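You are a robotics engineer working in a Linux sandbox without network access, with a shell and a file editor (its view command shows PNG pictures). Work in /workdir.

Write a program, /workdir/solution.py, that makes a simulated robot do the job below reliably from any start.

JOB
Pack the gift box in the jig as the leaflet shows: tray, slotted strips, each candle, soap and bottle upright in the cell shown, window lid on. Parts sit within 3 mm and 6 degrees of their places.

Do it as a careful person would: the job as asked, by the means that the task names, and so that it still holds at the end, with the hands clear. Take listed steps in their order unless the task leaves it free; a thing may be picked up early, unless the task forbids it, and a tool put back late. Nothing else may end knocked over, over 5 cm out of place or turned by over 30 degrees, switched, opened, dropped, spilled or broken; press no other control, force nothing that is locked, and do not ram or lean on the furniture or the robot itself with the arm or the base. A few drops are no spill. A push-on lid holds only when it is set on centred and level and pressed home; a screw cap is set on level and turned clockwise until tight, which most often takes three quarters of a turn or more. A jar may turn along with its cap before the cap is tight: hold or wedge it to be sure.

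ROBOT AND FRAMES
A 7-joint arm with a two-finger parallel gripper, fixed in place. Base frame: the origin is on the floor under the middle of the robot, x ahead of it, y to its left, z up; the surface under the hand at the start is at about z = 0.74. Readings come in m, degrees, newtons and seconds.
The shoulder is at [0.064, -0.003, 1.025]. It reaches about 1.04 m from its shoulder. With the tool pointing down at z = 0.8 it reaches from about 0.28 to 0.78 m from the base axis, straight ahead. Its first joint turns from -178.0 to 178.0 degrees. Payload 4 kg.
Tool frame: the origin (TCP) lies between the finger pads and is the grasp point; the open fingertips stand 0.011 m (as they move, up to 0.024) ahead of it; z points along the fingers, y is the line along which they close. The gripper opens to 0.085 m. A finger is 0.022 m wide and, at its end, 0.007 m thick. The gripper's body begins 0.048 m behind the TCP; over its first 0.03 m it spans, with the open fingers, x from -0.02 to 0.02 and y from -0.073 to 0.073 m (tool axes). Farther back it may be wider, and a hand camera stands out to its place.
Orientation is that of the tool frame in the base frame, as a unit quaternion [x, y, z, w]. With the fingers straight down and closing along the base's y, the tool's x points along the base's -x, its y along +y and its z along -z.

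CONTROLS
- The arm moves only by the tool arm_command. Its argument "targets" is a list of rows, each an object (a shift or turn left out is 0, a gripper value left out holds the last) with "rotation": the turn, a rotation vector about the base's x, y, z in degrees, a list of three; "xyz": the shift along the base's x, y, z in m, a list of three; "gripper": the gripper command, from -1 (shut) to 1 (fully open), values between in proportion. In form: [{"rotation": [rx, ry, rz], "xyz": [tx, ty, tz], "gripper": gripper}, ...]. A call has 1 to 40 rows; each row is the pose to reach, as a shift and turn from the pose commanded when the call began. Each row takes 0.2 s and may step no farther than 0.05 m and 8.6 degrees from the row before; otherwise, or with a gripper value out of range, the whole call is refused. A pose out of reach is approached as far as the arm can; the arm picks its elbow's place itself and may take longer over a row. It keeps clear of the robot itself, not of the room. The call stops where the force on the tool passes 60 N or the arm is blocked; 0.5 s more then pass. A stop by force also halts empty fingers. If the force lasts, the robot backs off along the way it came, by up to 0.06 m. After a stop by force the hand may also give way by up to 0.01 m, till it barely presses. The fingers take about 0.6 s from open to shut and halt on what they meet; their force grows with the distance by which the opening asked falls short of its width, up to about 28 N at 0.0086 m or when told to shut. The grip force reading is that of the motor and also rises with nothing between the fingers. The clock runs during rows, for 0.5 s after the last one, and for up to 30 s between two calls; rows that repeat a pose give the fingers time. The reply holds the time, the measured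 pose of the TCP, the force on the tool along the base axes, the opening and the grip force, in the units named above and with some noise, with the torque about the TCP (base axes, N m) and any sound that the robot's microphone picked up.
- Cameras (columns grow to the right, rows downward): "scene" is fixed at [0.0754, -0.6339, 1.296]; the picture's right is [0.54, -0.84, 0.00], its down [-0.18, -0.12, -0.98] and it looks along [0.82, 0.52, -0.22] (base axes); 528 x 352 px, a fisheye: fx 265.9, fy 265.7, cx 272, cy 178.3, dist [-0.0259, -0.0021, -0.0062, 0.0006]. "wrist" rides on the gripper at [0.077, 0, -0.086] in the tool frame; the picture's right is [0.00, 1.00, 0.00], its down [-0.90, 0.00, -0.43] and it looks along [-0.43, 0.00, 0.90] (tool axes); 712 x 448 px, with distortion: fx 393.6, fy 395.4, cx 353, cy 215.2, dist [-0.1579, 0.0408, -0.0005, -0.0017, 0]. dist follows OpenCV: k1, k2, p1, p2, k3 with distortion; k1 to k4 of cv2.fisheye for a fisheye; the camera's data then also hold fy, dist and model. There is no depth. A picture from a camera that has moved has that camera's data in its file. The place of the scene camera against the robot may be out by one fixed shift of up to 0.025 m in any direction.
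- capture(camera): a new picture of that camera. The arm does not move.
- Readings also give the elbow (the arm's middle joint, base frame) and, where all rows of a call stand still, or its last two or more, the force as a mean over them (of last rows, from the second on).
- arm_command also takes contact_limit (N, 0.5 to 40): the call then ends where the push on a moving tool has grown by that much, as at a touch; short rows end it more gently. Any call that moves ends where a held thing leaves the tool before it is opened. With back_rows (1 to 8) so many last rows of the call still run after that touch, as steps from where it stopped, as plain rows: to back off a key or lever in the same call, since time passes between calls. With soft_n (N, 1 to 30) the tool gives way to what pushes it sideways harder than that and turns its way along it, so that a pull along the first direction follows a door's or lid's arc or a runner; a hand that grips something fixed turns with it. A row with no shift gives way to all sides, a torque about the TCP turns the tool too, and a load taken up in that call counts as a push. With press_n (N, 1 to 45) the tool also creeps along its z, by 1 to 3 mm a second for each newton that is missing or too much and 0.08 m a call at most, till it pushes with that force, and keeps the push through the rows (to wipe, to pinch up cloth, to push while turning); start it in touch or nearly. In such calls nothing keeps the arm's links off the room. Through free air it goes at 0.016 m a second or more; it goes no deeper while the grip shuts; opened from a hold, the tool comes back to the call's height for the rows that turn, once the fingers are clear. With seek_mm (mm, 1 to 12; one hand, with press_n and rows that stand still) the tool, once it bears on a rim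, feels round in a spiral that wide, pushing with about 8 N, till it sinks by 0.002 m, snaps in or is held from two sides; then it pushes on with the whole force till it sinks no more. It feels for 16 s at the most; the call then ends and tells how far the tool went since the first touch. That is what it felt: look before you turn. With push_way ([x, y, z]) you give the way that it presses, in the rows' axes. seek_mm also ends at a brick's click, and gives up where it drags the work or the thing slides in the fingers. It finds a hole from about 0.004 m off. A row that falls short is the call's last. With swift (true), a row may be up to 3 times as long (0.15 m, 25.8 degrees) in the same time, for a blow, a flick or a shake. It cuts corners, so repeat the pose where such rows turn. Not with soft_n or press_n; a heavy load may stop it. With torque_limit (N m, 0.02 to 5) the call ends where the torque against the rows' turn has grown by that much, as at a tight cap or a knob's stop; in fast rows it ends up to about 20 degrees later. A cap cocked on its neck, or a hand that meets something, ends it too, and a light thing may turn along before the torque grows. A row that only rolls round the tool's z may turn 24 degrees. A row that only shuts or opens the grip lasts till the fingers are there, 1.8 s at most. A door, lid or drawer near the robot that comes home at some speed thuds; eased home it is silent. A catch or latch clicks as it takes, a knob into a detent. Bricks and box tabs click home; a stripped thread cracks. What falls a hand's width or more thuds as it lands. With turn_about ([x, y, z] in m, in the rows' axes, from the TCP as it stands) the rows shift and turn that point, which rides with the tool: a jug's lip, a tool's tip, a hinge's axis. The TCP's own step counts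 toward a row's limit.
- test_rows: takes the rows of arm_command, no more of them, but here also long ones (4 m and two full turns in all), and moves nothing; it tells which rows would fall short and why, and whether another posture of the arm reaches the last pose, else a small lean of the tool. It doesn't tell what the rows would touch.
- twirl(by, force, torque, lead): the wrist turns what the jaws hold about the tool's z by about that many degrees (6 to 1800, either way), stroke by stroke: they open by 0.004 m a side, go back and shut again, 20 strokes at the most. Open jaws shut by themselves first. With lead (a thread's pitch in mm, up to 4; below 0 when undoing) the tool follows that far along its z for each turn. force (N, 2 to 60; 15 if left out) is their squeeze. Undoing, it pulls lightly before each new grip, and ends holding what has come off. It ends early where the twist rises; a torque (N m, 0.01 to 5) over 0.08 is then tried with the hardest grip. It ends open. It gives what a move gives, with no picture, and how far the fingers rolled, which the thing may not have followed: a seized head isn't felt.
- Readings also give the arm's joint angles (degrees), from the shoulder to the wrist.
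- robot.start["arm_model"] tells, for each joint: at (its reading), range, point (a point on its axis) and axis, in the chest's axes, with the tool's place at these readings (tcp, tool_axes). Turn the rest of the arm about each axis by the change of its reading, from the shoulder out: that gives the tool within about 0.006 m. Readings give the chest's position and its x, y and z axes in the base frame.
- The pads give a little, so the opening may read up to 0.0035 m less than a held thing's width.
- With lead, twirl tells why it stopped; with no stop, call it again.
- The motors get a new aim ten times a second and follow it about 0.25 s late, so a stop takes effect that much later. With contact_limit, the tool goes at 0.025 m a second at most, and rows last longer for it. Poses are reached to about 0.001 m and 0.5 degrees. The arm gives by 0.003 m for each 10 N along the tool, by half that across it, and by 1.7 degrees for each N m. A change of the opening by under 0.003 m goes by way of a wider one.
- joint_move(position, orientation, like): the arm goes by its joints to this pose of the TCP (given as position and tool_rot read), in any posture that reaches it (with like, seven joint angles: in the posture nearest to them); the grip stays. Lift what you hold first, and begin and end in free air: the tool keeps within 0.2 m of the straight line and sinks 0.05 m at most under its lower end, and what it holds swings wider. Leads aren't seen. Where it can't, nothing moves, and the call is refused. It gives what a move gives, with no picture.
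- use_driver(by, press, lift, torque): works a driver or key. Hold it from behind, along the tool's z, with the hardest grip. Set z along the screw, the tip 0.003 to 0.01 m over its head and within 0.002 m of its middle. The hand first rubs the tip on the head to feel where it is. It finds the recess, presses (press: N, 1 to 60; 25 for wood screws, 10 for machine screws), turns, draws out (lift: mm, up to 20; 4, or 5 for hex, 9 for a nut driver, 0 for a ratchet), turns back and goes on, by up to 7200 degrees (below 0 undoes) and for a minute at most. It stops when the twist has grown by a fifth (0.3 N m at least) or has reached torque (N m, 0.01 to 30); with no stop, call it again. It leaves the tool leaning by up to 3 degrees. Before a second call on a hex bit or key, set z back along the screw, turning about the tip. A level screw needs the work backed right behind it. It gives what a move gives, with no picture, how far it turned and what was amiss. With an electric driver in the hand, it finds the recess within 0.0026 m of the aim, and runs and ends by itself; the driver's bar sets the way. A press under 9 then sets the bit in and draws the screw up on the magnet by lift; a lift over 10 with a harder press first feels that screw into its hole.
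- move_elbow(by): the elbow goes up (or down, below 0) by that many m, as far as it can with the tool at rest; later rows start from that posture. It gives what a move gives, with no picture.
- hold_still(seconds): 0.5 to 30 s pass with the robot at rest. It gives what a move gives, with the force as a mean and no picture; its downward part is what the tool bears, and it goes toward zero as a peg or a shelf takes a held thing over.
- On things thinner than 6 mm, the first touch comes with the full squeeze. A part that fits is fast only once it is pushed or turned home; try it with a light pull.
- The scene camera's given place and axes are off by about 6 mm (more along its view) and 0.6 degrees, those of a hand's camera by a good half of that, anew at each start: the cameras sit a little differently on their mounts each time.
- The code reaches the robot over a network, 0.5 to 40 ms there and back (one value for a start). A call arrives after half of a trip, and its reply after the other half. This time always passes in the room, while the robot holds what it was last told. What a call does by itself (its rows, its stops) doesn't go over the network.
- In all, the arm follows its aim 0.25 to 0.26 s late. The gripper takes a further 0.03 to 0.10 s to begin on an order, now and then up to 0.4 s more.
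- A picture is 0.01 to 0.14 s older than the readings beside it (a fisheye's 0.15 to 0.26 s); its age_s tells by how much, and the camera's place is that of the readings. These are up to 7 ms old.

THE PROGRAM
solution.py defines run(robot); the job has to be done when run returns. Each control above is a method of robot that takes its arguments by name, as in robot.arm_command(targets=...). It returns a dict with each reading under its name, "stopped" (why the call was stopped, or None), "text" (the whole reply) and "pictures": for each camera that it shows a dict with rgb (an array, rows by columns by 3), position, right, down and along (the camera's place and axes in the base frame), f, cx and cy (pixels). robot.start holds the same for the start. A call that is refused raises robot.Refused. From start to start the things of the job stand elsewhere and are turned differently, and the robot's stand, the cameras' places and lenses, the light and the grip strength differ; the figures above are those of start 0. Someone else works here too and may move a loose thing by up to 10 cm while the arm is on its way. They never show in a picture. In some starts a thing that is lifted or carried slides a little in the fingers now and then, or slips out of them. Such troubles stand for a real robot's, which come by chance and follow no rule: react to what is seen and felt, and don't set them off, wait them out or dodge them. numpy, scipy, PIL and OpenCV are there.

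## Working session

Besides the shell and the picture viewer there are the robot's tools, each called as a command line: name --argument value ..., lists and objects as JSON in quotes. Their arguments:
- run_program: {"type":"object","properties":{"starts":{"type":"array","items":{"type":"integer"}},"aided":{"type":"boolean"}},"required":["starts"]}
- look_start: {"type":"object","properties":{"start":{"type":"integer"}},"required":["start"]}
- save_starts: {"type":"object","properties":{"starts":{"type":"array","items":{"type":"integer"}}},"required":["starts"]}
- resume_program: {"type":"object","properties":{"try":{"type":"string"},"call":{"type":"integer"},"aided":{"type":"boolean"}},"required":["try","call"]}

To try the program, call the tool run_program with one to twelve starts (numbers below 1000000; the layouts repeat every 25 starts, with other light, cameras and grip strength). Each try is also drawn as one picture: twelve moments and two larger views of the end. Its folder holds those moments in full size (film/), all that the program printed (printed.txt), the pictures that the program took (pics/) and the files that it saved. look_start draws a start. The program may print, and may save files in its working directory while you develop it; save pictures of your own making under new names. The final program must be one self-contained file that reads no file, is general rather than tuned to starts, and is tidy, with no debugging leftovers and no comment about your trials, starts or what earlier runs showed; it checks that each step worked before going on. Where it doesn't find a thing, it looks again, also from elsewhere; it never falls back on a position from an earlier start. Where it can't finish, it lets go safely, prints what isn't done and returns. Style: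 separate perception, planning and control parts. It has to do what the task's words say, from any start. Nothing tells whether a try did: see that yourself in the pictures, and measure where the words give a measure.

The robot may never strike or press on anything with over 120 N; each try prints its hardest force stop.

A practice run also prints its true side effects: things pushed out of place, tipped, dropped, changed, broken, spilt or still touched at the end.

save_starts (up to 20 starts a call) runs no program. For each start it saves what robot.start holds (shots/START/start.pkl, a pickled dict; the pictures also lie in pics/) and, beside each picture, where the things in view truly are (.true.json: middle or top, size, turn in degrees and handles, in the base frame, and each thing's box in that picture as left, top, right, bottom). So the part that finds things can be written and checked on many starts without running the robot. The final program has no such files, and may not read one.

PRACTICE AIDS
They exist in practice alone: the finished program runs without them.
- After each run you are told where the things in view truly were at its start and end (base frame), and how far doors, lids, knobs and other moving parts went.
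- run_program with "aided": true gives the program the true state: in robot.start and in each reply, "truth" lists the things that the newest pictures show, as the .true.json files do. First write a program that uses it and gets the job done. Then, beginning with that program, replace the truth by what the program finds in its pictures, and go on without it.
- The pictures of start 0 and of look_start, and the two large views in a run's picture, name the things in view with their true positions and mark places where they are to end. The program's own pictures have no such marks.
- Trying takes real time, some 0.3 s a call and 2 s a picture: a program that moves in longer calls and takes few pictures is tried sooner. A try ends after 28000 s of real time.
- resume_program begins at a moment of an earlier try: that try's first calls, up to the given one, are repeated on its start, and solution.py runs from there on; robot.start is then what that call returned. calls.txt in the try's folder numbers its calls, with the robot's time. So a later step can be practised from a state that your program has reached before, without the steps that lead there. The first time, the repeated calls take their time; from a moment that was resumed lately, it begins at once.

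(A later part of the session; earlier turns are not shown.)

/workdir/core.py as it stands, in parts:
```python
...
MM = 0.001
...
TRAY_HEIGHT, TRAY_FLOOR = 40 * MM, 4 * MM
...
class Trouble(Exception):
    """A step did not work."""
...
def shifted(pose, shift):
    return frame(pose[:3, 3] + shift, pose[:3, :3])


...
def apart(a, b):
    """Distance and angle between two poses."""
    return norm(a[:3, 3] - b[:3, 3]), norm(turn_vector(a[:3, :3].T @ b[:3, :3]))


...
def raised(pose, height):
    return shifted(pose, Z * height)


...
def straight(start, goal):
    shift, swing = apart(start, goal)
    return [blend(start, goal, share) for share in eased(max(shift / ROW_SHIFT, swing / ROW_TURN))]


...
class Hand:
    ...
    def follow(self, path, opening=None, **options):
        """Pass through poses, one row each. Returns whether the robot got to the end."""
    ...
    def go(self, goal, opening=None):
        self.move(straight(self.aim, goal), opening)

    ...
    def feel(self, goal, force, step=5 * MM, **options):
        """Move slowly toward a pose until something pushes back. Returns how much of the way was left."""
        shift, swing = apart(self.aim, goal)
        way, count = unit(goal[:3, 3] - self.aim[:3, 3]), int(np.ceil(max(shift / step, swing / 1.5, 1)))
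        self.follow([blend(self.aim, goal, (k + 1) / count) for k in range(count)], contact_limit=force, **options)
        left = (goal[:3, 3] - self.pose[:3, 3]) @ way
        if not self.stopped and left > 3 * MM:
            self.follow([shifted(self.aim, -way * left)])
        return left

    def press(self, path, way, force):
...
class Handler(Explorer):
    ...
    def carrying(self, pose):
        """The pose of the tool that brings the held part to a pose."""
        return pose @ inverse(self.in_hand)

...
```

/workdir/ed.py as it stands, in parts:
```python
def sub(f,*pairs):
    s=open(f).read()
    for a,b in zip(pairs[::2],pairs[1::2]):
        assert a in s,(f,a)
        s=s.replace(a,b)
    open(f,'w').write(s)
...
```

```bash
cd /workdir && cat src/50_job.py
```

```text
# ======================================================================================
# The job: looking round
# ======================================================================================

ATTEMPTS = 6
BENCH_VIEWS = [(0.04, -0.07), (0.14, 0.12), (0.38, 0.10), (0.36, -0.07), (-0.30, -0.06), (-0.28, 0.14)]


class Explorer:
    """Moves about without touching anything, and keeps what is known about the bench."""

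    def __init__(self, robot):
        self.hand = Hand(robot)
        self.bench = self.jig = self.pad = self.plan = self.layout = self.tray = self.lid = None
        self.strips, self.goods = [], []
        self.held = self.in_hand = None

    def parts(self, but=None):
        return [part for part in [self.tray, self.lid] + self.strips + self.goods if part not in (None, but, self.held)]

    def obstacles(self, but=None):
        things = [solid for part in self.parts(but) if not part.lost for solid in solids(part)]
        return furniture(self.bench, self.jig, self.pad, self.plan) + things

    def travel(self, goal, opening=None):
        points = hand_skin(max(opening or 0, self.hand.opening))
        if self.held:
            points = np.concatenate([points, place(self.in_hand, part_skin(self.held.kind))])
        self.hand.move(route(self.hand.aim, goal, points, self.obstacles()), opening)

    def view(self, target, distance, **way):
        self.travel(viewpoint(target, distance, self.obstacles(), **way), None if self.held else WIDE_OPEN)
        return self.hand.look()

    def view_bench(self, x, y, distance, **way):
        return self.view(place(self.bench, (x, y, 0)), distance, **way)

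    def locate_jig(self):
        for azimuth in (30, 0, 60, 15, 45):
            self.hand.swing_to(from_polar((azimuth, 0.58, 1.15, 0, -25, 0)))
            pictures = [self.hand.look()]
            self.bench = self.jig = find_jig(pictures)
            if self.jig is None:
                continue
            pictures += [self.view_bench(0, 0, 0.36, spin=spin, pitch=pitch) for spin, pitch in ((80, 12), (0, -25), (-80, 12))]
            fit = calibrate_on_jig(self.jig, pictures)
            if fit.support > 0.5:
                self.bench = self.jig = fit.pose
                return
        raise Trouble("the jig was not found")

    def read_leaflet(self):
        for x, distance, spin in ((0.11, 0.29, -80), (0.06, 0.30, -50), (0.16, 0.27, -100), (0.1, 0.36, 0)):
            pictures = [self.view(place(self.bench, (x, 0.23, 0.025)), distance, spin=spin, pitch=-15, lean=30)]
            self.plan = find_plan(pictures, self.bench)
            self.layout = self.plan is not None and read_plan(pictures, self.plan)
            if self.layout:
                return
        raise Trouble("the leaflet could not be read")

    def locate_rack_and_lid(self):
        for shift in (0.0, 0.05, -0.05):
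            pictures = [self.view_bench(-0.33, y + shift, distance) for y, distance in ((0.17, 0.45), (-0.06, 0.33))]
            rack, lid = find_rack(pictures, self.bench), find_lid(pictures, place(self.bench, (-0.33, 0.15, 0)), 0.25)
            if rack and lid:
                self.strips, self.lid = [Part(kind, pose) for kind, pose in zip(RACK, rack)], Part("lid", lid.pose)
                self.pad = level(rack[2], TABLE_HEIGHT + PAD_THICKNESS)
                return
        raise Trouble("the strips or the lid were not found")

    def locate_tray_and_goods(self):
        pictures = []
        for shift in (0.0, 0.06, -0.06):
            pictures += [self.view_bench(x + shift, y - shift / 2, 0.44) for x, y in BENCH_VIEWS[:4]]
            tray = find_tray(pictures, place(self.bench, (0.3, 0.1, 0)), 0.3)
            self.goods = find_goods(pictures, place(self.bench, (0.18, -0.02, 0)), 0.45)
            if tray and len(self.goods) >= len(self.layout):
                break
        if not tray:
            raise Trouble("the tray was not found")
        self.tray = Part("tray", tray.pose)

    def spot(self, part):
        """Look for a part from where the hand is. Returns whether it is still about where it was."""
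        before, pose = part.pose, refit(part, [self.hand.look()])
        part.lost = pose is None
        if part.lost:
            return False
        part.pose = nearest_likeness(Part(part.kind, pose), before)
        shift, swing = apart(part.pose, before)
        return shift < 12 * MM and swing < 15

    def seek(self, part):
        """Look for a lost part, first around where it was and then all over the bench."""
        near = [(*local(self.bench, part.middle)[:2], 0.36, spin) for spin in (-45, 45)]
        wide = [(x, y, 0.44, 0) for x, y in BENCH_VIEWS]
        pictures = []
        for views, within in ((near, 0.2), (wide, 0.7)):
            pictures += [self.view_bench(x, y, distance, spin=spin) for x, y, distance, spin in views]
            pose = find_part(part, pictures, within, [other for other in self.parts(part) if other.kind == part.kind])
            if pose is not None:
                part.pose, part.lost = pose, False
                return
        raise Trouble(f"the {part.kind} was not found")

    def measure_jig(self):
        """The jig is loose. Find it again, and return the picture of it."""
        picture = self.view(self.jig[:3, 3], 0.27, spin=polar(self.hand.aim)[3])
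        pose = refit_jig(self.jig, [picture])
        if pose is None:
            pictures = [self.view(self.jig[:3, 3], 0.45, spin=spin) for spin in (-45, 45)]
            pose = find_jig(pictures)
            if pose is None:
                raise Trouble("the jig was not seen")
            self.jig = pose
            picture = self.view(self.jig[:3, 3], 0.27)
            pose = refit_jig(self.jig, [picture])
        self.jig = self.jig if pose is None else pose
        return picture

    def measure_tray(self):
        """Measure the jig and the tray in it, and return the picture of them."""
        picture = self.measure_jig()
        pose = refit(Part("tray", self.jig), [picture])
        if pose is None:
            raise Trouble("the tray was not seen in the jig")
        self.move_tray(pose)
        return picture

    def track_tray(self, picture):
        """Correct the tray's pose from a picture taken close above it. Returns whether it was seen."""
        covers = [good for good in self.goods if good.seat is not None and good is not self.held]
        if self.held in self.goods:
            covers.append(Part(self.held.kind, picture.tool @ self.in_hand))
        pose = refit_rim(self.tray.pose, [picture], [strip for strip in self.strips if strip.seat is not None], covers)
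        if pose is not None:
            self.move_tray(pose)
        return pose is not None

    def move_tray(self, pose):
        self.tray.pose = pose
        for part in self.parts():
            if part.seat is not None:
                part.pose = pose @ part.seat


# ======================================================================================
# The job: taking things and putting them down
# ======================================================================================

DIP, DIP_GAP = 10 * MM, {"long": 1.0 * MM, "short": 1.8 * MM}
CIRCLE = np.array([turn(Z * angle) @ X for angle in range(0, 360, 45)])


class Handler(Explorer):
    """Takes parts, carries them and fits them in."""

    def __init__(self, robot):
        super().__init__(robot)
        self.grip = self.origin = None

    def holding(self):
        return self.hand.squeezing and 0.55 * self.grip.width < self.hand.opening < self.grip.approach - 3 * MM

    def carrying(self, pose):
        """The pose of the tool that brings the held part to a pose."""
        return pose @ inverse(self.in_hand)

    def places_for(self, part):
        if part is self.tray:
            return [self.origin]
        return free_places(part.kind, resting_places(part.kind, self.pad), self.obstacles(but=part))

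    def fetch(self, part, goal):
        """Take a part so that it can go to its goal; if need be, move it to a better place first."""
        for _ in range(ATTEMPTS):
            if part.lost:
                self.seek(part)
            obstacles, stop = self.obstacles(but=part), None
            choice = choose_grip(part, goal, grips(part.kind), obstacles, self.hand.aim)
            if choice.grip is None and part is not self.tray:
                choice, stop = choose_detour(part, goal, self.places_for(part), obstacles, self.hand.aim)
            if choice.grip is None:
                part.lost = True
                raise Trouble(f"there is no way to grasp the {part.kind}")
            part.pose = choice.pose
            self.travel(raised(part.pose @ choice.grip.tool, HOVER), choice.grip.approach)
            if self.spot(part):
                self.take(part, choice.grip)
                if stop is None:
                    return
                self.put_down([stop])
        raise Trouble(f"the {part.kind} could not be taken")

    def take(self, part, grip):
        """From above a part, close the fingers on it."""
        hand, tool = self.hand, part.pose @ grip.tool
        hand.go(raised(tool, 0.028), grip.approach)
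        if hand.feel(tool, 4.0) > 5 * MM:
            part.lost = part.seat is None
            raise Trouble(f"the fingers met something on their way to the {part.kind}")
        hand.settle(tool, 2.0 * MM)
        slip = local(tool, hand.pose[:3, 3]) * (1, 0, 1)
        hand.grip(0.0)
        self.held, self.in_hand, self.grip, self.origin = part, shifted(inverse(grip.tool), -slip), grip, part.pose
        if not self.holding():
            raise Trouble(f"the fingers missed the {part.kind}")

    def carry(self, goals):
        """Bring the held part over the easiest of some goals and see how it sits in the fingers.

        Returns the likeness of that goal which it is to take, and the picture.
        """
        kind, hand = self.held.kind, self.hand
        options = [easiest(Part(kind, goal), inverse(self.in_hand), self.grip.release, self.obstacles(), hand.aim,
                           strict=False, dip=DIP_ANGLE.get(kind, 0.0)) for goal in goals]
        _, goal = min(options, key=lambda option: option[0], default=(np.inf, None))
        if goal is None:
            raise Trouble(f"the hand cannot bring the {kind} to its place")
        self.travel(self.carrying(raised(goal, HOVER)))
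        picture = hand.look()
        self.in_hand = inverse(hand.pose) @ refit_held(Part(kind, hand.pose @ self.in_hand), picture)
        return goal, picture

    def carry_to_tray(self, seat):
        """Bring the held part over a seat in the tray, which may have moved. Returns its goal."""
        for _ in range(2):
            goal, picture = self.carry([self.tray.pose @ seat])
            place_in_tray = inverse(self.tray.pose) @ goal
            if self.track_tray(picture):
                return self.tray.pose @ place_in_tray
            self.measure_tray()
        return self.carry([self.tray.pose @ seat])[0]

    def release(self):
        self.hand.grip(self.grip.release)
        self.held.pose, self.held = self.hand.pose @ self.in_hand, None
        self.hand.go(raised(self.hand.aim, HOVER))

    def put_down(self, places):
        part = self.held
        goal, _ = self.carry(places)
        self.hand.go(self.carrying(raised(goal, 0.03)))
        self.hand.feel(self.carrying(raised(goal, -0.015)), 3.0, step=7 * MM)
        self.release()
        part.lost = part is self.lid

    def square_strip(self):
        """Press the held strip flat onto the pad, and take it anew while it stands between the fingers."""
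        hand = self.hand
        goal, _ = self.carry(self.places_for(self.held))
        hand.go(self.carrying(raised(goal, 0.035)))
        hand.feel(self.carrying(raised(goal, -6 * MM)), 12.0, soft_n=1.0)
        hand.grip(7 * MM)
        tool = goal @ self.grip.tool
        hand.settle(shifted(tool, goal[:3, 1] * local(goal, hand.pose[:3, 3])[1]), 1.2 * MM)
        hand.grip(0.0)
        self.in_hand = inverse(self.grip.tool)
        if not self.holding():
            raise Trouble("the fingers missed the strip")

    def set_down(self, goal):
        """From just above it, stand the held part exactly at its goal."""
        hand, tool = self.hand, self.carrying(goal)
        early = hand.feel(raised(tool, 4 * MM), 3.0, step=10 * MM)
        if early > 12 * MM:
            raise Trouble(f"the {self.held.kind} met something on its way down")
        if hand.stopped:
            tool = raised(tool, hand.pose[2, 3] - tool[2, 3])
        for _ in range(3):
            hand.settle(raised(tool, 3.5 * MM), 1.2 * MM)
            hand.feel(raised(tool, -6 * MM), 2.0, step=5 * MM)
            if norm(hand.pose[:2, 3] - tool[:2, 3]) < 1.2 * MM:
                break

    def nudge(self, part, goal):
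        """Shift a part by a few millimetres."""
        choice = choose_grip(part, goal, grips(part.kind), self.obstacles(but=part), self.hand.aim)
        if choice.grip is None:
            return
        goal, part.pose = goal @ inverse(nearest_likeness(part, goal)) @ choice.pose, choice.pose
        self.travel(raised(part.pose @ choice.grip.tool, HOVER), choice.grip.approach)
        self.take(part, choice.grip)
        self.set_down(goal)
        self.release()

    def lower_onto(self, goal, entry, force):
        """Lower the held part into a close fit that begins `entry` above its goal."""
        hand = self.hand
        for offset in np.vstack([np.zeros((2, 3)), CIRCLE[[0, 4, 2, 6, 1, 5, 3, 7]] * 1.8 * MM]):
            tool = self.carrying(goal @ frame(offset))
            hand.go(raised(tool, entry + 5 * MM))
            hand.settle(raised(tool, entry + 5 * MM), 0.8 * MM)
            if hand.feel(raised(tool, entry - 7 * MM), 2.0, step=6 * MM) < 4 * MM:
                hand.feel(raised(tool, -6 * MM), force, step=6 * MM, soft_n=1.0)
                return
        raise Trouble(f"the {self.held.kind} does not go in")

    def slot_in(self, goal):
        """Dip one end of the held strip, keep it against the wall, lower the other end and push both home."""
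        hand, kind, along, across = self.hand, self.held.kind, goal[:3, 0], goal[:3, 1]
        end, angle = X * STRIP_LENGTH[kind] / 2, DIP_ANGLE[kind]
        for gap in DIP_GAP[kind] + np.array([0, 0.8, 1.6]) * MM:
            on_rim = shifted(goal, Z * (TRAY_HEIGHT - TRAY_FLOOR) - along * gap)
            tipped = swung(on_rim, place(on_rim, end), across * angle)
            above, dipped = (self.carrying(tipped @ frame(Z * height)) for height in (4 * MM, -DIP))
            hand.go(above)
            hand.settle(above)
            if hand.feel(dipped, 3.0, step=7 * MM) < 3 * MM:
                break
        else:
            raise Trouble("the strip's first end missed its place")
        wiggle = (0, 0, 1.5, 3, 1.5, 0, -1.5, -3, -1.5, 0) if kind == "long" else (0, 0, 0)
        hand.press([shifted(hand.aim, across * side * MM) for side in wiggle], along, 1.6)
        if (hand.pose[:3, 3] - dipped[:3, 3]) @ along > 12 * MM:
            raise Trouble("the strip did not meet the wall")
        rim = place(hand.aim @ self.in_hand, end + Z * DIP)
        hand.press([swung(hand.aim, rim, -across * angle * share) for share in np.linspace(0.1, 1, 7)], along, 1.6)
        if abs(hand.moment @ across) > 0.35:
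            raise Trouble("the strip's second end missed its place")
        hand.go(shifted(hand.aim, -along * 1.6 * MM))
        self.push_home(self.carrying(goal)[2, 3])

    def push_home(self, height):
        """Push the held strip down, giving way sideways; where it catches on a slot's mouth, rub it round."""
        hand = self.hand
        for radius in (1.3 * MM, 2.2 * MM, 3 * MM, None):
            hand.feel(raised(hand.aim, height - hand.aim[2, 3] - 4 * MM), 10.0, soft_n=1.0)
            if not self.holding():
                raise Trouble("the strip slipped")
            if hand.pose[2, 3] < height + 5 * MM:
                return
            if radius:
                caught = hand.pose
                for part in np.split(CIRCLE * radius, 4):
                    hand.press([frame((*(caught[:3, 3] + offset)[:2], hand.aim[2, 3]), caught[:3, :3]) for offset in part], -Z, 3.0)
                    if hand.pose[2, 3] < caught[2, 3] - 3 * MM:
                        break
        raise Trouble("the strip did not go down")

    def back_off(self):
        """After a mishap, get the hand back into free air."""
        hand = self.hand
        hand.aim = hand.pose
        if self.held and not self.holding():
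            self.held.pose, self.held.lost, self.held.seat = hand.pose @ self.in_hand, True, None
            self.held = None
            if hand.opening > 1.5 * MM:
                hand.grip(self.grip.approach)
        if hand.pose[2, 3] < CRUISE_HEIGHT + 0.04:
            hand.feel(raised(hand.aim, 0.04), 15.0, step=10 * MM, soft_n=1.0)
            hand.aim = hand.pose


# ======================================================================================
# The job: the steps of the leaflet
# ======================================================================================

def misplacement(pose, goal, half=(0.0, 0.0)):
    """How far the worst corner of a part lies beside its place."""
    corners = np.array(list(product((-half[0], half[0]), (-half[1], half[1]), [0.0])))
    return norm((place(pose, corners) - place(goal, corners))[:, :2]).max()


class Packer(Handler):
    """Each step may be run again after any mishap, and ends only when its result has been checked."""

    def steps(self):
        yield "finding the jig", self.locate_jig
        yield "reading the leaflet", self.read_leaflet
        yield "finding the strips and the lid", self.locate_rack_and_lid
        yield "finding the tray and the goods", self.locate_tray_and_goods
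        yield "putting the tray into the jig", self.pack_tray
        for index, y in ((4, 0.5), (3, -0.5)):
            yield "setting in a long strip", partial(self.pack_strip, index, frame((0, y * CELL, TRAY_FLOOR)))
        for index, x in ((2, -1), (1, 0), (0, 1)):
            yield "setting in a short strip", partial(self.pack_strip, index, flat((x * CELL, 0, TRAY_FLOOR), 90))
        yield "centring the tray", self.centre_tray
        for cell in product(range(3), range(4)):
            yield f"filling row {cell[0] + 1}, column {cell[1] + 1}", partial(self.pack_good, cell)
        yield "checking the goods", self.check_goods
        yield "putting the lid on", self.pack_lid

    def persist(self, step):
        for attempts_left in reversed(range(ATTEMPTS + 2)):
            try:
                return step()
            except Trouble as trouble:
                self.back_off()
                if not attempts_left:
                    raise
                print(f"Trying again: {trouble}.")

    def empty_hand(self):
        if self.held:
            self.put_down(self.places_for(self.held))

    def pack_tray(self):
        if self.origin is not None:
            self.empty_hand()
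            self.measure_jig()
        self.fetch(self.tray, self.jig)
        self.lower_onto(self.carry([self.jig])[0], BLOCK_HEIGHT, 5.0)
        self.release()
        self.measure_tray()
        if apart(self.tray.pose, self.jig)[0] > 4.5 * MM or tilt(self.tray.pose) > 1.5:
            raise Trouble("the tray does not sit in the jig")

    def pack_strip(self, index, seat):
        strip = self.strips[index]
        if strip.seat is not None:
            return
        if self.held:
            self.square_strip()
        else:
            self.fetch(strip, self.tray.pose @ seat)
        self.slot_in(self.carry_to_tray(seat))
        strip.seat = seat
        self.release()

    def centre_tray(self):
        """The tray has some play between the jig's blocks."""
        if self.held:
            self.release()
        for _ in range(2):
            self.measure_tray()
            if misplacement(self.tray.pose, self.jig, TRAY_HALF - CELL / 2) < 1.5 * MM:
                return
            self.nudge(self.tray, self.jig)
        self.measure_tray()

    def choose_good(self, kind, goal):
        """A good that is lost or lies on the tray goes first, and otherwise the handiest."""
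        def cost(good):
            if good.lost or outside(*local(self.tray.pose, good.middle)[:2], TRAY_HALF) < 0:
                return -1
            return choose_grip(good, goal, grips(kind), self.obstacles(but=good), self.hand.aim).cost

        if not any(good.kind == kind and good.seat is None for good in self.goods):
            self.goods.append(Part(kind, self.bench @ frame(X * 0.3), lost=True))
        return min((good for good in self.goods if good.kind == kind and good.seat is None), key=cost)

    def pack_good(self, cell):
        seat = frame(cell_centre(*cell) + Z * TRAY_FLOOR)
        if self.held:
            self.held.seat = None
            self.empty_hand()
        good = next((good for good in self.goods if good.seat is not None and np.allclose(good.seat, seat)), None)
        if good is None:
            good = self.choose_good(self.layout[cell], self.tray.pose @ seat)
            self.fetch(good, self.tray.pose @ seat)
            goal = self.carry_to_tray(seat)
            self.hand.go(self.carrying(raised(goal, TRAY_HEIGHT + 6 * MM)))
            self.set_down(goal)
            good.seat = seat
            self.release()
            picture = self.hand.look()
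        else:
            picture = self.view(good.top, 0.18)
        for _ in range(3):
            if self.measure_good(good, picture) < 1.7 * MM:
                return
            self.nudge(good, self.tray.pose @ seat)
            picture = self.hand.look()

    def measure_good(self, good, picture):
        """How far a packed good stands from the middle of its cell."""
        self.track_tray(picture)
        goal = self.tray.pose @ good.seat
        pose = refit_in_cell(Part(good.kind, goal), [picture])
        if pose is None:
            good.lost, good.seat = True, None
            raise Trouble(f"the {good.kind} does not stand in its cell")
        good.pose = pose
        return misplacement(pose, goal)

    def check_goods(self):
        picture = self.measure_tray()
        for cell, kind in self.layout.items():
            goal = self.tray.pose @ frame(cell_centre(*cell) + Z * TRAY_FLOOR)
            pose = refit_in_cell(Part(kind, goal), [picture])
            if self.held or pose is None or misplacement(pose, goal) > 2.3 * MM:
                self.pack_good(cell)

    def pack_lid(self):
        seat = frame(Z * TRAY_STEP)
        if self.held:
            self.empty_hand()
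            self.measure_tray()
        self.fetch(self.lid, self.tray.pose @ seat)
        self.lower_onto(self.carry([self.tray.pose @ seat])[0], TRAY_HEIGHT - TRAY_STEP, 12.0)
        self.release()
        self.view(self.lid.top, 0.27, spin=polar(self.hand.aim)[3])
        if not self.spot(self.lid) or norm(self.lid.pose[:3, 3] - place(self.tray.pose, Z * TRAY_STEP)) > 5 * MM or tilt(self.lid.pose) > 1.5:
            raise Trouble("the lid does not sit on the tray")


def run(robot):
    packer = Packer(robot)
    steps = list(packer.steps())
    for index, (_, step) in enumerate(steps):
        try:
            packer.persist(step)
        except Trouble as trouble:
            print(f"Stopped: {trouble}. Not done: {'; '.join(name for name, _ in steps[index:])}.")
            return
    print("The gift box is packed.")
```

```bash
cd /workdir && cat dev.py fault.py build.py lg.sh tr.sh; cat ed.py; cat t7.py; cat tt.py; ls
```

```text
import pickle as _pk, time as _tm, traceback as _tb, re as _re, zlib as _zl
np.set_printoptions(precision=4, suppress=True, linewidth=200)
_SHOTS, _T0, _JOB, _N = [], _tm.time(), [], [0]
def ps(T): return 'None' if T is None else f'{(T[:3,3]*1000).round(1)} yaw {bearing(T[:3,0]):.2f} lean {turn_vector(T[:3,:3]@turn(Z*-bearing(T[:3,0])))[:2].round(2)}'
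def pj(T): return ps(T if T is None or _JOB[0].jig is None else inverse(_JOB[0].jig) @ T)
def log(*a):
    with open('log.txt', 'a') as f: f.write(_re.sub(r'\[ +', '[', _re.sub(r'(?<=\S) +', ' ', ' '.join(map(str, a)))) + '\n')
def _stack():
    return '>'.join(f.name for f in _tb.extract_stack() if f.name in _NAMES)
_call0 = Hand._call
def _call(self, control, **k):
    r = _call0(self, control, **k); _N[0] += 1
    if control == 'capture':
        c = dict(r['pictures']['wrist']); T = camera_pose(c) @ self.tool_in_camera
        c.update(tag=_stack(), tp=T[:3,3], tR=T[:3,:3], w=self.opening, truth=r.get('truth'), call=_N[0], mount=self.camera.mount.copy(), jig=_JOB[0].jig)
        _SHOTS.append(c); log(f'#{_N[0]} PIC {len(_SHOTS)-1} {_stack()}')
    else:
        e = ''
        if control == 'arm_command':
            row = k['targets'][-1]; want = frame(self.aim[:3,3] + row['xyz'], turn(row['rotation']) @ self.aim[:3,:3])
            e = f'n{len(k["targets"])} e{(local(want,self.pose[:3,3])*1000).round(1)} {apart(self.pose,want)[1]:.1f}'
        p = self.pose[:3,3] if _JOB[0].jig is None else local(_JOB[0].jig, self.pose[:3,3])
        log(f'#{_N[0]} t{r["time"]:.0f} {_stack()} {e} p{(p*1000).round(1)} F{(self.force@self.pose[:3,:3]).round(1)} M{(self.moment@self.pose[:3,:3]).round(2)} w{self.opening*1000:.1f}', ('STOP ' + _re.sub('the force on the tool changed by.*', 'touch', str(self.stopped)).replace('stopped in ', '')) if self.stopped else '', [l for l in r['text'].split('\n') if 'sound' in l or 'hear' in l] or '')
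    return r
Hand._call = _call
_NAMES = {n for c in (Explorer, Handler, Packer, Hand) for n in vars(c)} - {'persist', '_call', 'follow', 'move', 'look', 'view_bench', 'view', 'go', 'carry_to_tray'}
_fit0 = fit_edges
_FITS = []
def fit_edges(guess, outline, pictures, reach, slack, calibrate=False):
    f = _fit0(guess, outline, pictures, reach, slack, calibrate); _FITS.append(f); return f
def _wrap(name):
    f0 = globals()[name]
    def f(part, *a, **k):
        n = len(_FITS); r = f0(part, *a, **k)
        if not isinstance(part, Part): part = Part('tray' if 'rim' in name else 'jig', part)
        d = '' if r is None else f'moved {(local(part.pose, r[:3,3])*1000).round(1)} {turn_vector(part.pose[:3,:3].T@r[:3,:3]).round(1)}'
        if _SHOTS: _SHOTS[-1].setdefault('fits', []).append((part.kind, part.pose.copy(), r, name))
        log('   ', name, part.kind, pj(r), d, ' '.join(f'{x.support:.2f}/{x.count}' for x in _FITS[n:][-6:])); return r
    globals()[name] = f
for _n in ('refit', 'refit_held', 'refit_in_cell', 'refit_rim', 'refit_jig', 'find_part'): _wrap(_n)
_init0 = Explorer.__init__
def _init(self, robot): _JOB.append(self); self.jig = None; _init0(self, robot)
Explorer.__init__ = _init
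_tinit = Trouble.__init__
def _trouble(self, *a): _tinit(self, *a); log('TROUBLE', *a, '|', _stack())
_print = print
def print(*a):
    log('PRINT', *a)
    if not str(a[0]).startswith('Trying'): _print(str(a[0])[:90])
Trouble.__init__ = _trouble
def _state():
    j = _JOB[0]
    pk = lambda p: None if p is None else (p.kind, p.pose, p.seat, p.lost)
    return dict(bench=j.bench, jig=j.jig, pad=j.pad, plan=j.plan, layout=j.layout, tray=pk(j.tray), lid=pk(j.lid), strips=[pk(p) for p in j.strips], goods=[pk(p) for p in j.goods], mount=j.hand.camera.mount, cast=j.hand.camera.cast)
_STEP = [0]
def checkpoint(name):
    _pk.dump(dict(_state(), call=_N[0], step=_STEP[0]), open(f'state_{name}.pkl', 'wb')); log('CHECKPOINT', name, _N[0], 'real', round(_tm.time() - _T0))
def restore(job, s):
    A = lambda x: None if x is None else np.array(x)
    un = lambda p: None if p is None else Part(p[0], A(p[1]), A(p[2]), p[3])
    job.bench, job.jig, job.pad, job.plan, job.layout = A(s['bench']), A(s['jig']), A(s['pad']), A(s['plan']), s['layout']
    job.tray, job.lid, job.strips, job.goods = un(s['tray']), un(s['lid']), [un(p) for p in s['strips']], [un(p) for p in s['goods']]
    job.hand.camera.mount, job.hand.camera.cast = np.array(s['mount']), np.array(s['cast']); _STEP[0] = s['step']
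_persist0 = Packer.persist
def _persist(self, step):
    r = _persist0(self, step); _STEP[0] += 1; checkpoint(f's{_STEP[0]:02d}'); return r
Packer.persist = _persist
def go_on(job, skip=()):
    for i, (_, step) in enumerate(job.steps()):
        if i >= _STEP[0]:
            if i in skip: _STEP[0] += 1
            else: job.persist(step)
_main = run
def run(robot):
    try: _main(robot)
    except Exception: log(_tb.format_exc()); _print(_tb.format_exc()[-130:])
    finally:
        _pk.dump(_SHOTS, open('shots.pkl', 'wb'))
        if _JOB: checkpoint('end')
# practice only: let go of the held part at a random row of a carry
import random as _rnd
_RATE, _LIMIT = {}, {}
_call1 = Hand._call
def _call2(self, control, **k):
    j = _JOB[0]; st = _stack()
    if control == 'arm_command' and j.held is not None and st.endswith('carry>travel') and 'put_down' not in st and 'square' not in st:
        kind = 'good' if j.held.kind in GOOD_HEIGHT else 'strip' if j.held.kind in STRIP_LENGTH else j.held.kind
        if _rnd.random() < _RATE.get(kind, 0) and _LIMIT.get(kind, 99) > 0:
            _LIMIT[kind] = _LIMIT.get(kind, 99) - 1
            rows = k['targets']; at = _rnd.randrange(min(2, len(rows) - 1), len(rows))
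            for r in rows[at:]: r['gripper'] = 2 * (j.grip.width + 0.008) / WIDE_OPEN - 1
            log('DROP', j.held.kind, at, len(rows))
            k['targets'] = rows[:at + 5]
            _call1(self, control, **k)
            r = _call1(self, control, targets=[{'xyz': [0, 0, 0], 'rotation': [0, 0, 0], 'gripper': -1}])
            self.stopped = 'the held thing left the tool (injected)'
            return r
    return _call1(self, control, **k)
Hand._call = _call2
import glob,sys
def core(): return ''.join(open(f).read() for f in sorted(glob.glob('/workdir/src/[0-9]*.py'))).rstrip()+'\n'
def write():
    import os
    t=f'/workdir/core{os.getpid()}.tmp'; open(t,'w').write(core()); os.replace(t,'/workdir/core.py')
if __name__=='__main__':
    s=core(); open('/workdir/core.py','w').write(s)
    if len(sys.argv)>1:
        open('/workdir/solution.py','w').write(s+''.join('\n\n'+open(f).read() for f in sys.argv[1:] if f!='final'))
#!/bin/bash
# lg.sh RUN START FROMPATTERN N EXCLUDE
sed -n "/$3/,\$p" /workdir/runs/$1_start$2/log.txt | grep -v "${5:-ZZZ}" | grep -v 'PRINT' | sed 's/pack_[a-z]*>//; s/^#//; s/ t[0-9]* / /; s/^ *//' | cut -c1-175 | head -${4:-60}
#!/bin/bash
# troubles of a run
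for d in /workdir/runs/$1_start*; do echo "== ${d##*/}: $(grep -h 'TROUBLE\|Error' $d/log.txt | grep -v 'raise ' | sed 's/TROUBLE //; s/pack_//g; s/; the commanded.*one//' | cut -c1-${2:-90} | uniq -c | sed 's/^ *//' | head -${3:-8} | tr '\n' '|')"; done
def sub(f,*pairs):
    s=open(f).read()
    for a,b in zip(pairs[::2],pairs[1::2]):
        assert a in s,(f,a)
        s=s.replace(a,b)
    open(f,'w').write(s)
def between(f,a,b,new):
    s=open(f).read(); i=s.index(a); j=len(s) if b is None else s.index(b,i+1); open(f,'w').write(s[:i]+new+s[j:])
H,P,T,G,K,L,C,J=['/workdir/src/'+n for n in ('00_head.py','10_picture.py','20_things.py','25_goods.py','27_parts.py','30_planning.py','40_control.py','50_job.py')]
from dv import *
import sys,glob,re
def drops(run):
    for d in sorted(glob.glob(f'runs/{run:03d}_start*')):
        st=int(d.split('start')[1]); S=[s for s in load(run,st) if s['tag']=='drop']
        for i in range(0,len(S)-2,3): yield st,i//3,S[i:i+3]
def pic(s):
    cam=Camera(); cam.mount=s['mount']; cam.cast=s['state']['cast']; return Picture(s,cam,frame(s['tp'],s['tR']),s['w'])
if __name__=='__main__':
    ims=[]
    for st,i,S in drops(int(sys.argv[1])):
        ims.append(lab(show(pic(S[1]))[:400,30:680].copy(),f'{st}/{i} {S[0]["kind"]}'))
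    mont(ims[:24],'v/a.png',4,0.56)
"tt.py RUN START [kinds]: estimate minus truth, in jig axes"
from dv import *
import sys
NM={'tray':'kraft tray','long':'long strip','short':'short strip','candle':'green candle','soap':'pink soap','bottle':'oil bottle','lid':'window lid'}
def errs(run,start):
    for i,s in enumerate(load(run,start)):
        for k,g,r,name in s.get('fits',[]):
            if k not in NM or not s['truth']: continue
            p=Part(k,g if r is None else r); T=[t for t in s['truth'] if NM[k].split()[-1] in t['name'] and (k not in STRIP_LENGTH or k in t['name'])]
            if not T: continue
            t=min(T,key=lambda t:norm(p.middle-t['centre']))
            yield i,s,k,name,r,(p.middle-t['centre'])@s['jig'][:3,:3]*1000,t,p
if __name__=='__main__':
    for i,s,k,name,r,e,t,p in errs(int(sys.argv[1]),int(sys.argv[2])):
        if not sys.argv[3:] or k in sys.argv[3:]: print(i,s['tag'].split('>')[-1],name,k,'NONE' if r is None else '',e.round(1),'true',(local(s['jig'],t['centre'])*1000).round(1),'tilt',t['tilt'],round(tilt(p.pose),1))
base0.py
build.py
core.py
data.py
dev.py
dv.py
e.py
ed.py
exp
fault.py
fitjig.py
geo.py
kin.py
ld.py
lg.sh
mock.py
mock2.py
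mont.py
pics
res.py
runs
settle_stats.py
shots
solution.py
src
src_v1
start0
t.py
t1.py
t2.py
t3.py
t4.py
t5.py
t6.py
t7.py
tg.py
tr.py
tr.sh
tt.py
v
x5.npy
```

```bash
cd /workdir && python3 - <<'E'
from ed import *
sub(C,'''        if not self.stopped and left > 3 * MM:
            self.follow([shifted(self.aim, -way * left)])
        return left
''','''        if left > 3 * MM:
            self.relax()
        return left

    def relax(self):
        """Stop straining toward an aim that was not reached."""
        if apart(self.pose, self.aim)[0] > 2 * MM:
            self.follow(straight(self.aim, self.pose))
        self.aim = self.pose
''')
sub(J,'''        hand = self.hand
        hand.aim = hand.pose
        if self.held and''','''        hand = self.hand
        hand.relax()
        if self.held and''',
'''            self.hand.go(self.carrying(raised(goal, TRAY_HEIGHT + 6 * MM)))
''','''            if self.hand.feel(self.carrying(raised(goal, TRAY_HEIGHT + 6 * MM)), 3.0, step=10 * MM) > 5 * MM:
                raise Trouble(f"something lies in the {good.kind}'s way")
''')
E
python3 build.py dev.py
```

```text
(no output)
```

run_program --starts '[1,2,3,4]' --aided true

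```text
start 1: the program ran to its end; ended at 658 s after 478 calls; force stops 0; side effects: none; picture: runs/026_start1/film.png
truly, at the start (base frame, m): kraft tray middle [0.678, -0.136, 0.766], turned -90.0 degrees; long strip middle [0.5, 0.484, 0.762], turned -88.0 degrees; long strip middle [0.533, 0.485, 0.762], turned -88.0 degrees; short strip middle [0.401, 0.481, 0.762], turned -88.0 degrees; short strip middle [0.434, 0.482, 0.762], turned -88.0 degrees; short strip middle [0.467, 0.483, 0.762], turned -88.0 degrees; green candle middle [0.429, 0.179, 0.766], turned 19.0 degrees; oil bottle middle [0.555, -0.155, 0.776], turned 165.0 degrees; pink soap middle [0.545, -0.224, 0.773], turned -89.0 degrees; green candle middle [0.484, -0.162, 0.772], turned 107.0 degrees; oil bottle middle [0.421, -0.319, 0.77], turned -131.0 degrees; pink soap middle [0.425, 0.098, 0.767], turned 98.0 degrees; green candle middle [0.373, -0.169, 0.769], turned -96.0 degrees; oil bottle middle [0.615, -0.293, 0.773], turned -20.0 degrees; pink soap middle [0.347, 0.138, 0.767], turned -63.0 degrees; green candle middle [0.494, -0.33, 0.766], turned 88.0 degrees
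truly, at the end (base frame, m): kraft tray middle [0.58, 0.19, 0.774], turned -90.0 degrees; long strip middle [0.554, 0.191, 0.776], turned -90.0 degrees; long strip middle [0.606, 0.191, 0.776], turned -90.0 degrees; short strip middle [0.58, 0.138, 0.776], turned -180.0 degrees; short strip middle [0.58, 0.191, 0.776], turned -180.0 degrees; short strip middle [0.58, 0.244, 0.776], turned -180.0 degrees; green candle middle [0.526, 0.271, 0.784], turned 15.0 degrees; oil bottle middle [0.58, 0.271, 0.788], turned -147.0 degrees; pink soap middle [0.579, 0.217, 0.785], turned -89.0 degrees; green candle middle [0.58, 0.165, 0.784], turned 107.0 degrees; oil bottle middle [0.632, 0.165, 0.788], turned -71.0 degrees; pink soap middle [0.632, 0.111, 0.785], turned 99.0 degrees; green candle middle [0.526, 0.111, 0.784], turned -45.0 degrees; oil bottle middle [0.526, 0.218, 0.788], turned 25.0 degrees; pink soap middle [0.633, 0.272, 0.785], turned -62.0 degrees; green candle middle [0.633, 0.217, 0.784], turned 180.0 degrees
The gift box is packed.

start 2: the program ran to its end; ended at 709 s after 562 calls; force stops 0; side effects: none; picture: runs/026_start2/film.png
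truly, at the start (base frame, m): kraft tray middle [0.768, -0.137, 0.766], turned -90.0 degrees; long strip middle [0.602, 0.525, 0.762], turned -93.0 degrees; long strip middle [0.635, 0.523, 0.762], turned -93.0 degrees; short strip middle [0.503, 0.529, 0.762], turned -93.0 degrees; short strip middle [0.536, 0.528, 0.762], turned -93.0 degrees; short strip middle [0.569, 0.526, 0.762], turned -93.0 degrees; green candle middle [0.566, -0.154, 0.772], turned 89.0 degrees; oil bottle middle [0.57, -0.102, 0.776], turned -90.0 degrees; pink soap middle [0.493, 0.074, 0.767], turned 123.0 degrees; green candle middle [0.488, -0.273, 0.772], turned -90.0 degrees; oil bottle middle [0.513, 0.168, 0.77], turned -19.0 degrees; pink soap middle [0.749, -0.324, 0.767], turned 64.0 degrees; green candle middle [0.533, -0.334, 0.766], turned 85.0 degrees; oil bottle middle [0.608, -0.327, 0.77], turned -155.0 degrees; pink soap middle [0.504, 0.013, 0.771], turned -56.0 degrees; green candle middle [0.502, -0.166, 0.772], turned -117.0 degrees
truly, at the end (base frame, m): kraft tray middle [0.679, 0.187, 0.774], turned -90.0 degrees; long strip middle [0.653, 0.186, 0.776], turned -90.0 degrees; long strip middle [0.706, 0.186, 0.776], turned -90.0 degrees; short strip middle [0.679, 0.133, 0.776], turned -180.0 degrees; short strip middle [0.68, 0.186, 0.776], turned -180.0 degrees; short strip middle [0.679, 0.239, 0.776], turned -180.0 degrees; green candle middle [0.627, 0.106, 0.784], turned 120.0 degrees; oil bottle middle [0.68, 0.106, 0.788], turned -75.0 degrees; pink soap middle [0.732, 0.105, 0.785], turned 123.0 degrees; green candle middle [0.679, 0.159, 0.784], turned 0.0 degrees; oil bottle middle [0.679, 0.265, 0.788], turned -19.0 degrees; pink soap middle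 [0.626, 0.158, 0.785], turned 93.0 degrees; green candle middle [0.626, 0.267, 0.784], turned 145.0 degrees; oil bottle middle [0.732, 0.159, 0.788], turned -109.0 degrees; pink soap middle [0.679, 0.213, 0.785], turned -42.0 degrees; green candle middle [0.731, 0.213, 0.784], turned -131.0 degrees
The gift box is packed.

start 3: the program ran to its end; ended at 204 s after 145 calls; force stops 0; side effects: gift long1 is still touched; picture: runs/026_start3/film.png
truly, at the start (base frame, m): kraft tray middle [0.66, 0.276, 0.766], turned -26.0 degrees; long strip middle [0.033, 0.605, 0.762], turned -47.0 degrees; long strip middle [0.057, 0.628, 0.762], turned -47.0 degrees; short strip middle [-0.04, 0.538, 0.762], turned -47.0 degrees; short strip middle [-0.016, 0.56, 0.762], turned -47.0 degrees; short strip middle [0.009, 0.583, 0.762], turned -47.0 degrees; green candle middle [0.557, -0.049, 0.766], turned -172.0 degrees; oil bottle middle [0.381, 0.059, 0.773], turned -137.0 degrees; pink soap middle [0.39, 0.137, 0.773], turned -38.0 degrees; green candle middle [0.47, -0.02, 0.77], turned 128.0 degrees; oil bottle middle [0.359, 0.241, 0.774], turned 173.0 degrees; pink soap middle [0.476, 0.151, 0.773], turned -125.0 degrees; green candle middle [0.303, 0.138, 0.769], turned 22.0 degrees; oil bottle middle [0.6, 0.021, 0.77], turned -79.0 degrees; pink soap middle [0.157, 0.338, 0.767], turned -17.0 degrees; green candle middle [0.229, 0.282, 0.766], turned 101.0 degrees
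truly, at the end (base frame, m): kraft tray middle [0.318, 0.442, 0.781], turned -48.0 degrees; long strip middle [0.033, 0.605, 0.762], turned -47.0 degrees; long strip middle [0.376, 0.365, 0.879], turned 132.0 degrees; short strip middle [-0.04, 0.538, 0.762], turned -47.0 degrees; short strip middle [-0.016, 0.561, 0.762], turned -47.0 degrees; short strip middle [0.009, 0.583, 0.762], turned -47.0 degrees; green candle middle [0.557, -0.049, 0.766], turned -172.0 degrees; pink soap middle [0.476, 0.151, 0.773], turned -125.0 degrees; green candle middle [0.303, 0.138, 0.769], turned 22.0 degrees; oil bottle middle [0.6, 0.021, 0.77], turned -79.0 degrees; pink soap middle [0.157, 0.338, 0.767], turned -17.0 degrees; green candle middle [0.229, 0.282, 0.766], turned 101.0 degrees; pink soap middle [0.563, 0.14, 0.773], turned -43.0 degrees; window lid middle [0.146, 0.71, 0.787], turned -47.0 degrees; packing jig middle [0.311, 0.436, 0.753], turned -45.0 degrees; favour board middle [0.534, 0.199, 0.743], turned -45.0 degrees
Stopped: the tray was not seen in the jig. Not done: setting in a long strip; setting in a

start 4: the program ran to its end; ended at 310 s after 224 calls; force stops 0; side effects: none; picture: runs/026_start4/film.png
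truly, at the start (base frame, m): kraft tray middle [0.708, 0.371, 0.766], turned -132.0 degrees; long strip middle [0.078, 0.639, 0.762], turned -41.0 degrees; long strip middle [0.1, 0.664, 0.762], turned -41.0 degrees; short strip middle [0.013, 0.565, 0.762], turned -41.0 degrees; short strip middle [0.035, 0.59, 0.762], turned -41.0 degrees; short strip middle [0.056, 0.615, 0.762], turned -41.0 degrees; green candle middle [0.349, 0.233, 0.769], turned 177.0 degrees; oil bottle middle [0.299, 0.288, 0.77], turned -165.0 degrees; pink soap middle [0.646, 0.016, 0.767], turned -123.0 degrees; green candle middle [0.395, 0.163, 0.772], turned -20.0 degrees; oil bottle middle [0.2, 0.289, 0.77], turned 113.0 degrees; pink soap middle [0.572, 0.492, 0.767], turned -159.0 degrees; green candle middle [0.431, 0.091, 0.77], turned -132.0 degrees; oil bottle middle [0.703, 0.148, 0.773], turned -149.0 degrees; pink soap middle [0.21, 0.392, 0.767], turned 179.0 degrees; green candle middle [0.603, -0.028, 0.766], turned -126.0 degrees
truly, at the end (base frame, m): kraft tray middle [0.347, 0.473, 0.774], turned -45.0 degrees; long strip middle [0.328, 0.455, 0.776], turned -45.0 degrees; long strip middle [0.366, 0.492, 0.776], turned -45.0 degrees; short strip middle [0.013, 0.565, 0.762], turned -41.0 degrees; short strip middle [0.347, 0.473, 0.776], turned -135.0 degrees; short strip middle [0.309, 0.511, 0.776], turned -135.0 degrees; green candle middle [0.349, 0.233, 0.769], turned 177.0 degrees; oil bottle middle [0.299, 0.288, 0.77], turned -165.0 degrees; pink soap middle [0.646, 0.016, 0.767], turned -123.0 degrees; green candle middle [0.395, 0.163, 0.772], turned -20.0 degrees; oil bottle middle [0.2, 0.289, 0.77], turned 113.0 degrees; pink soap middle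 [0.572, 0.492, 0.767], turned -159.0 degrees; green candle middle [0.431, 0.091, 0.77], turned -132.0 degrees; oil bottle middle [0.703, 0.148, 0.773], turned -149.0 degrees; pink soap middle [0.21, 0.392, 0.767], turned 179.0 degrees; green candle middle [0.603, -0.028, 0.766], turned -126.0 degrees
Stopped: the short was not found. Not done: setting in a short strip; centring the tray; f
```

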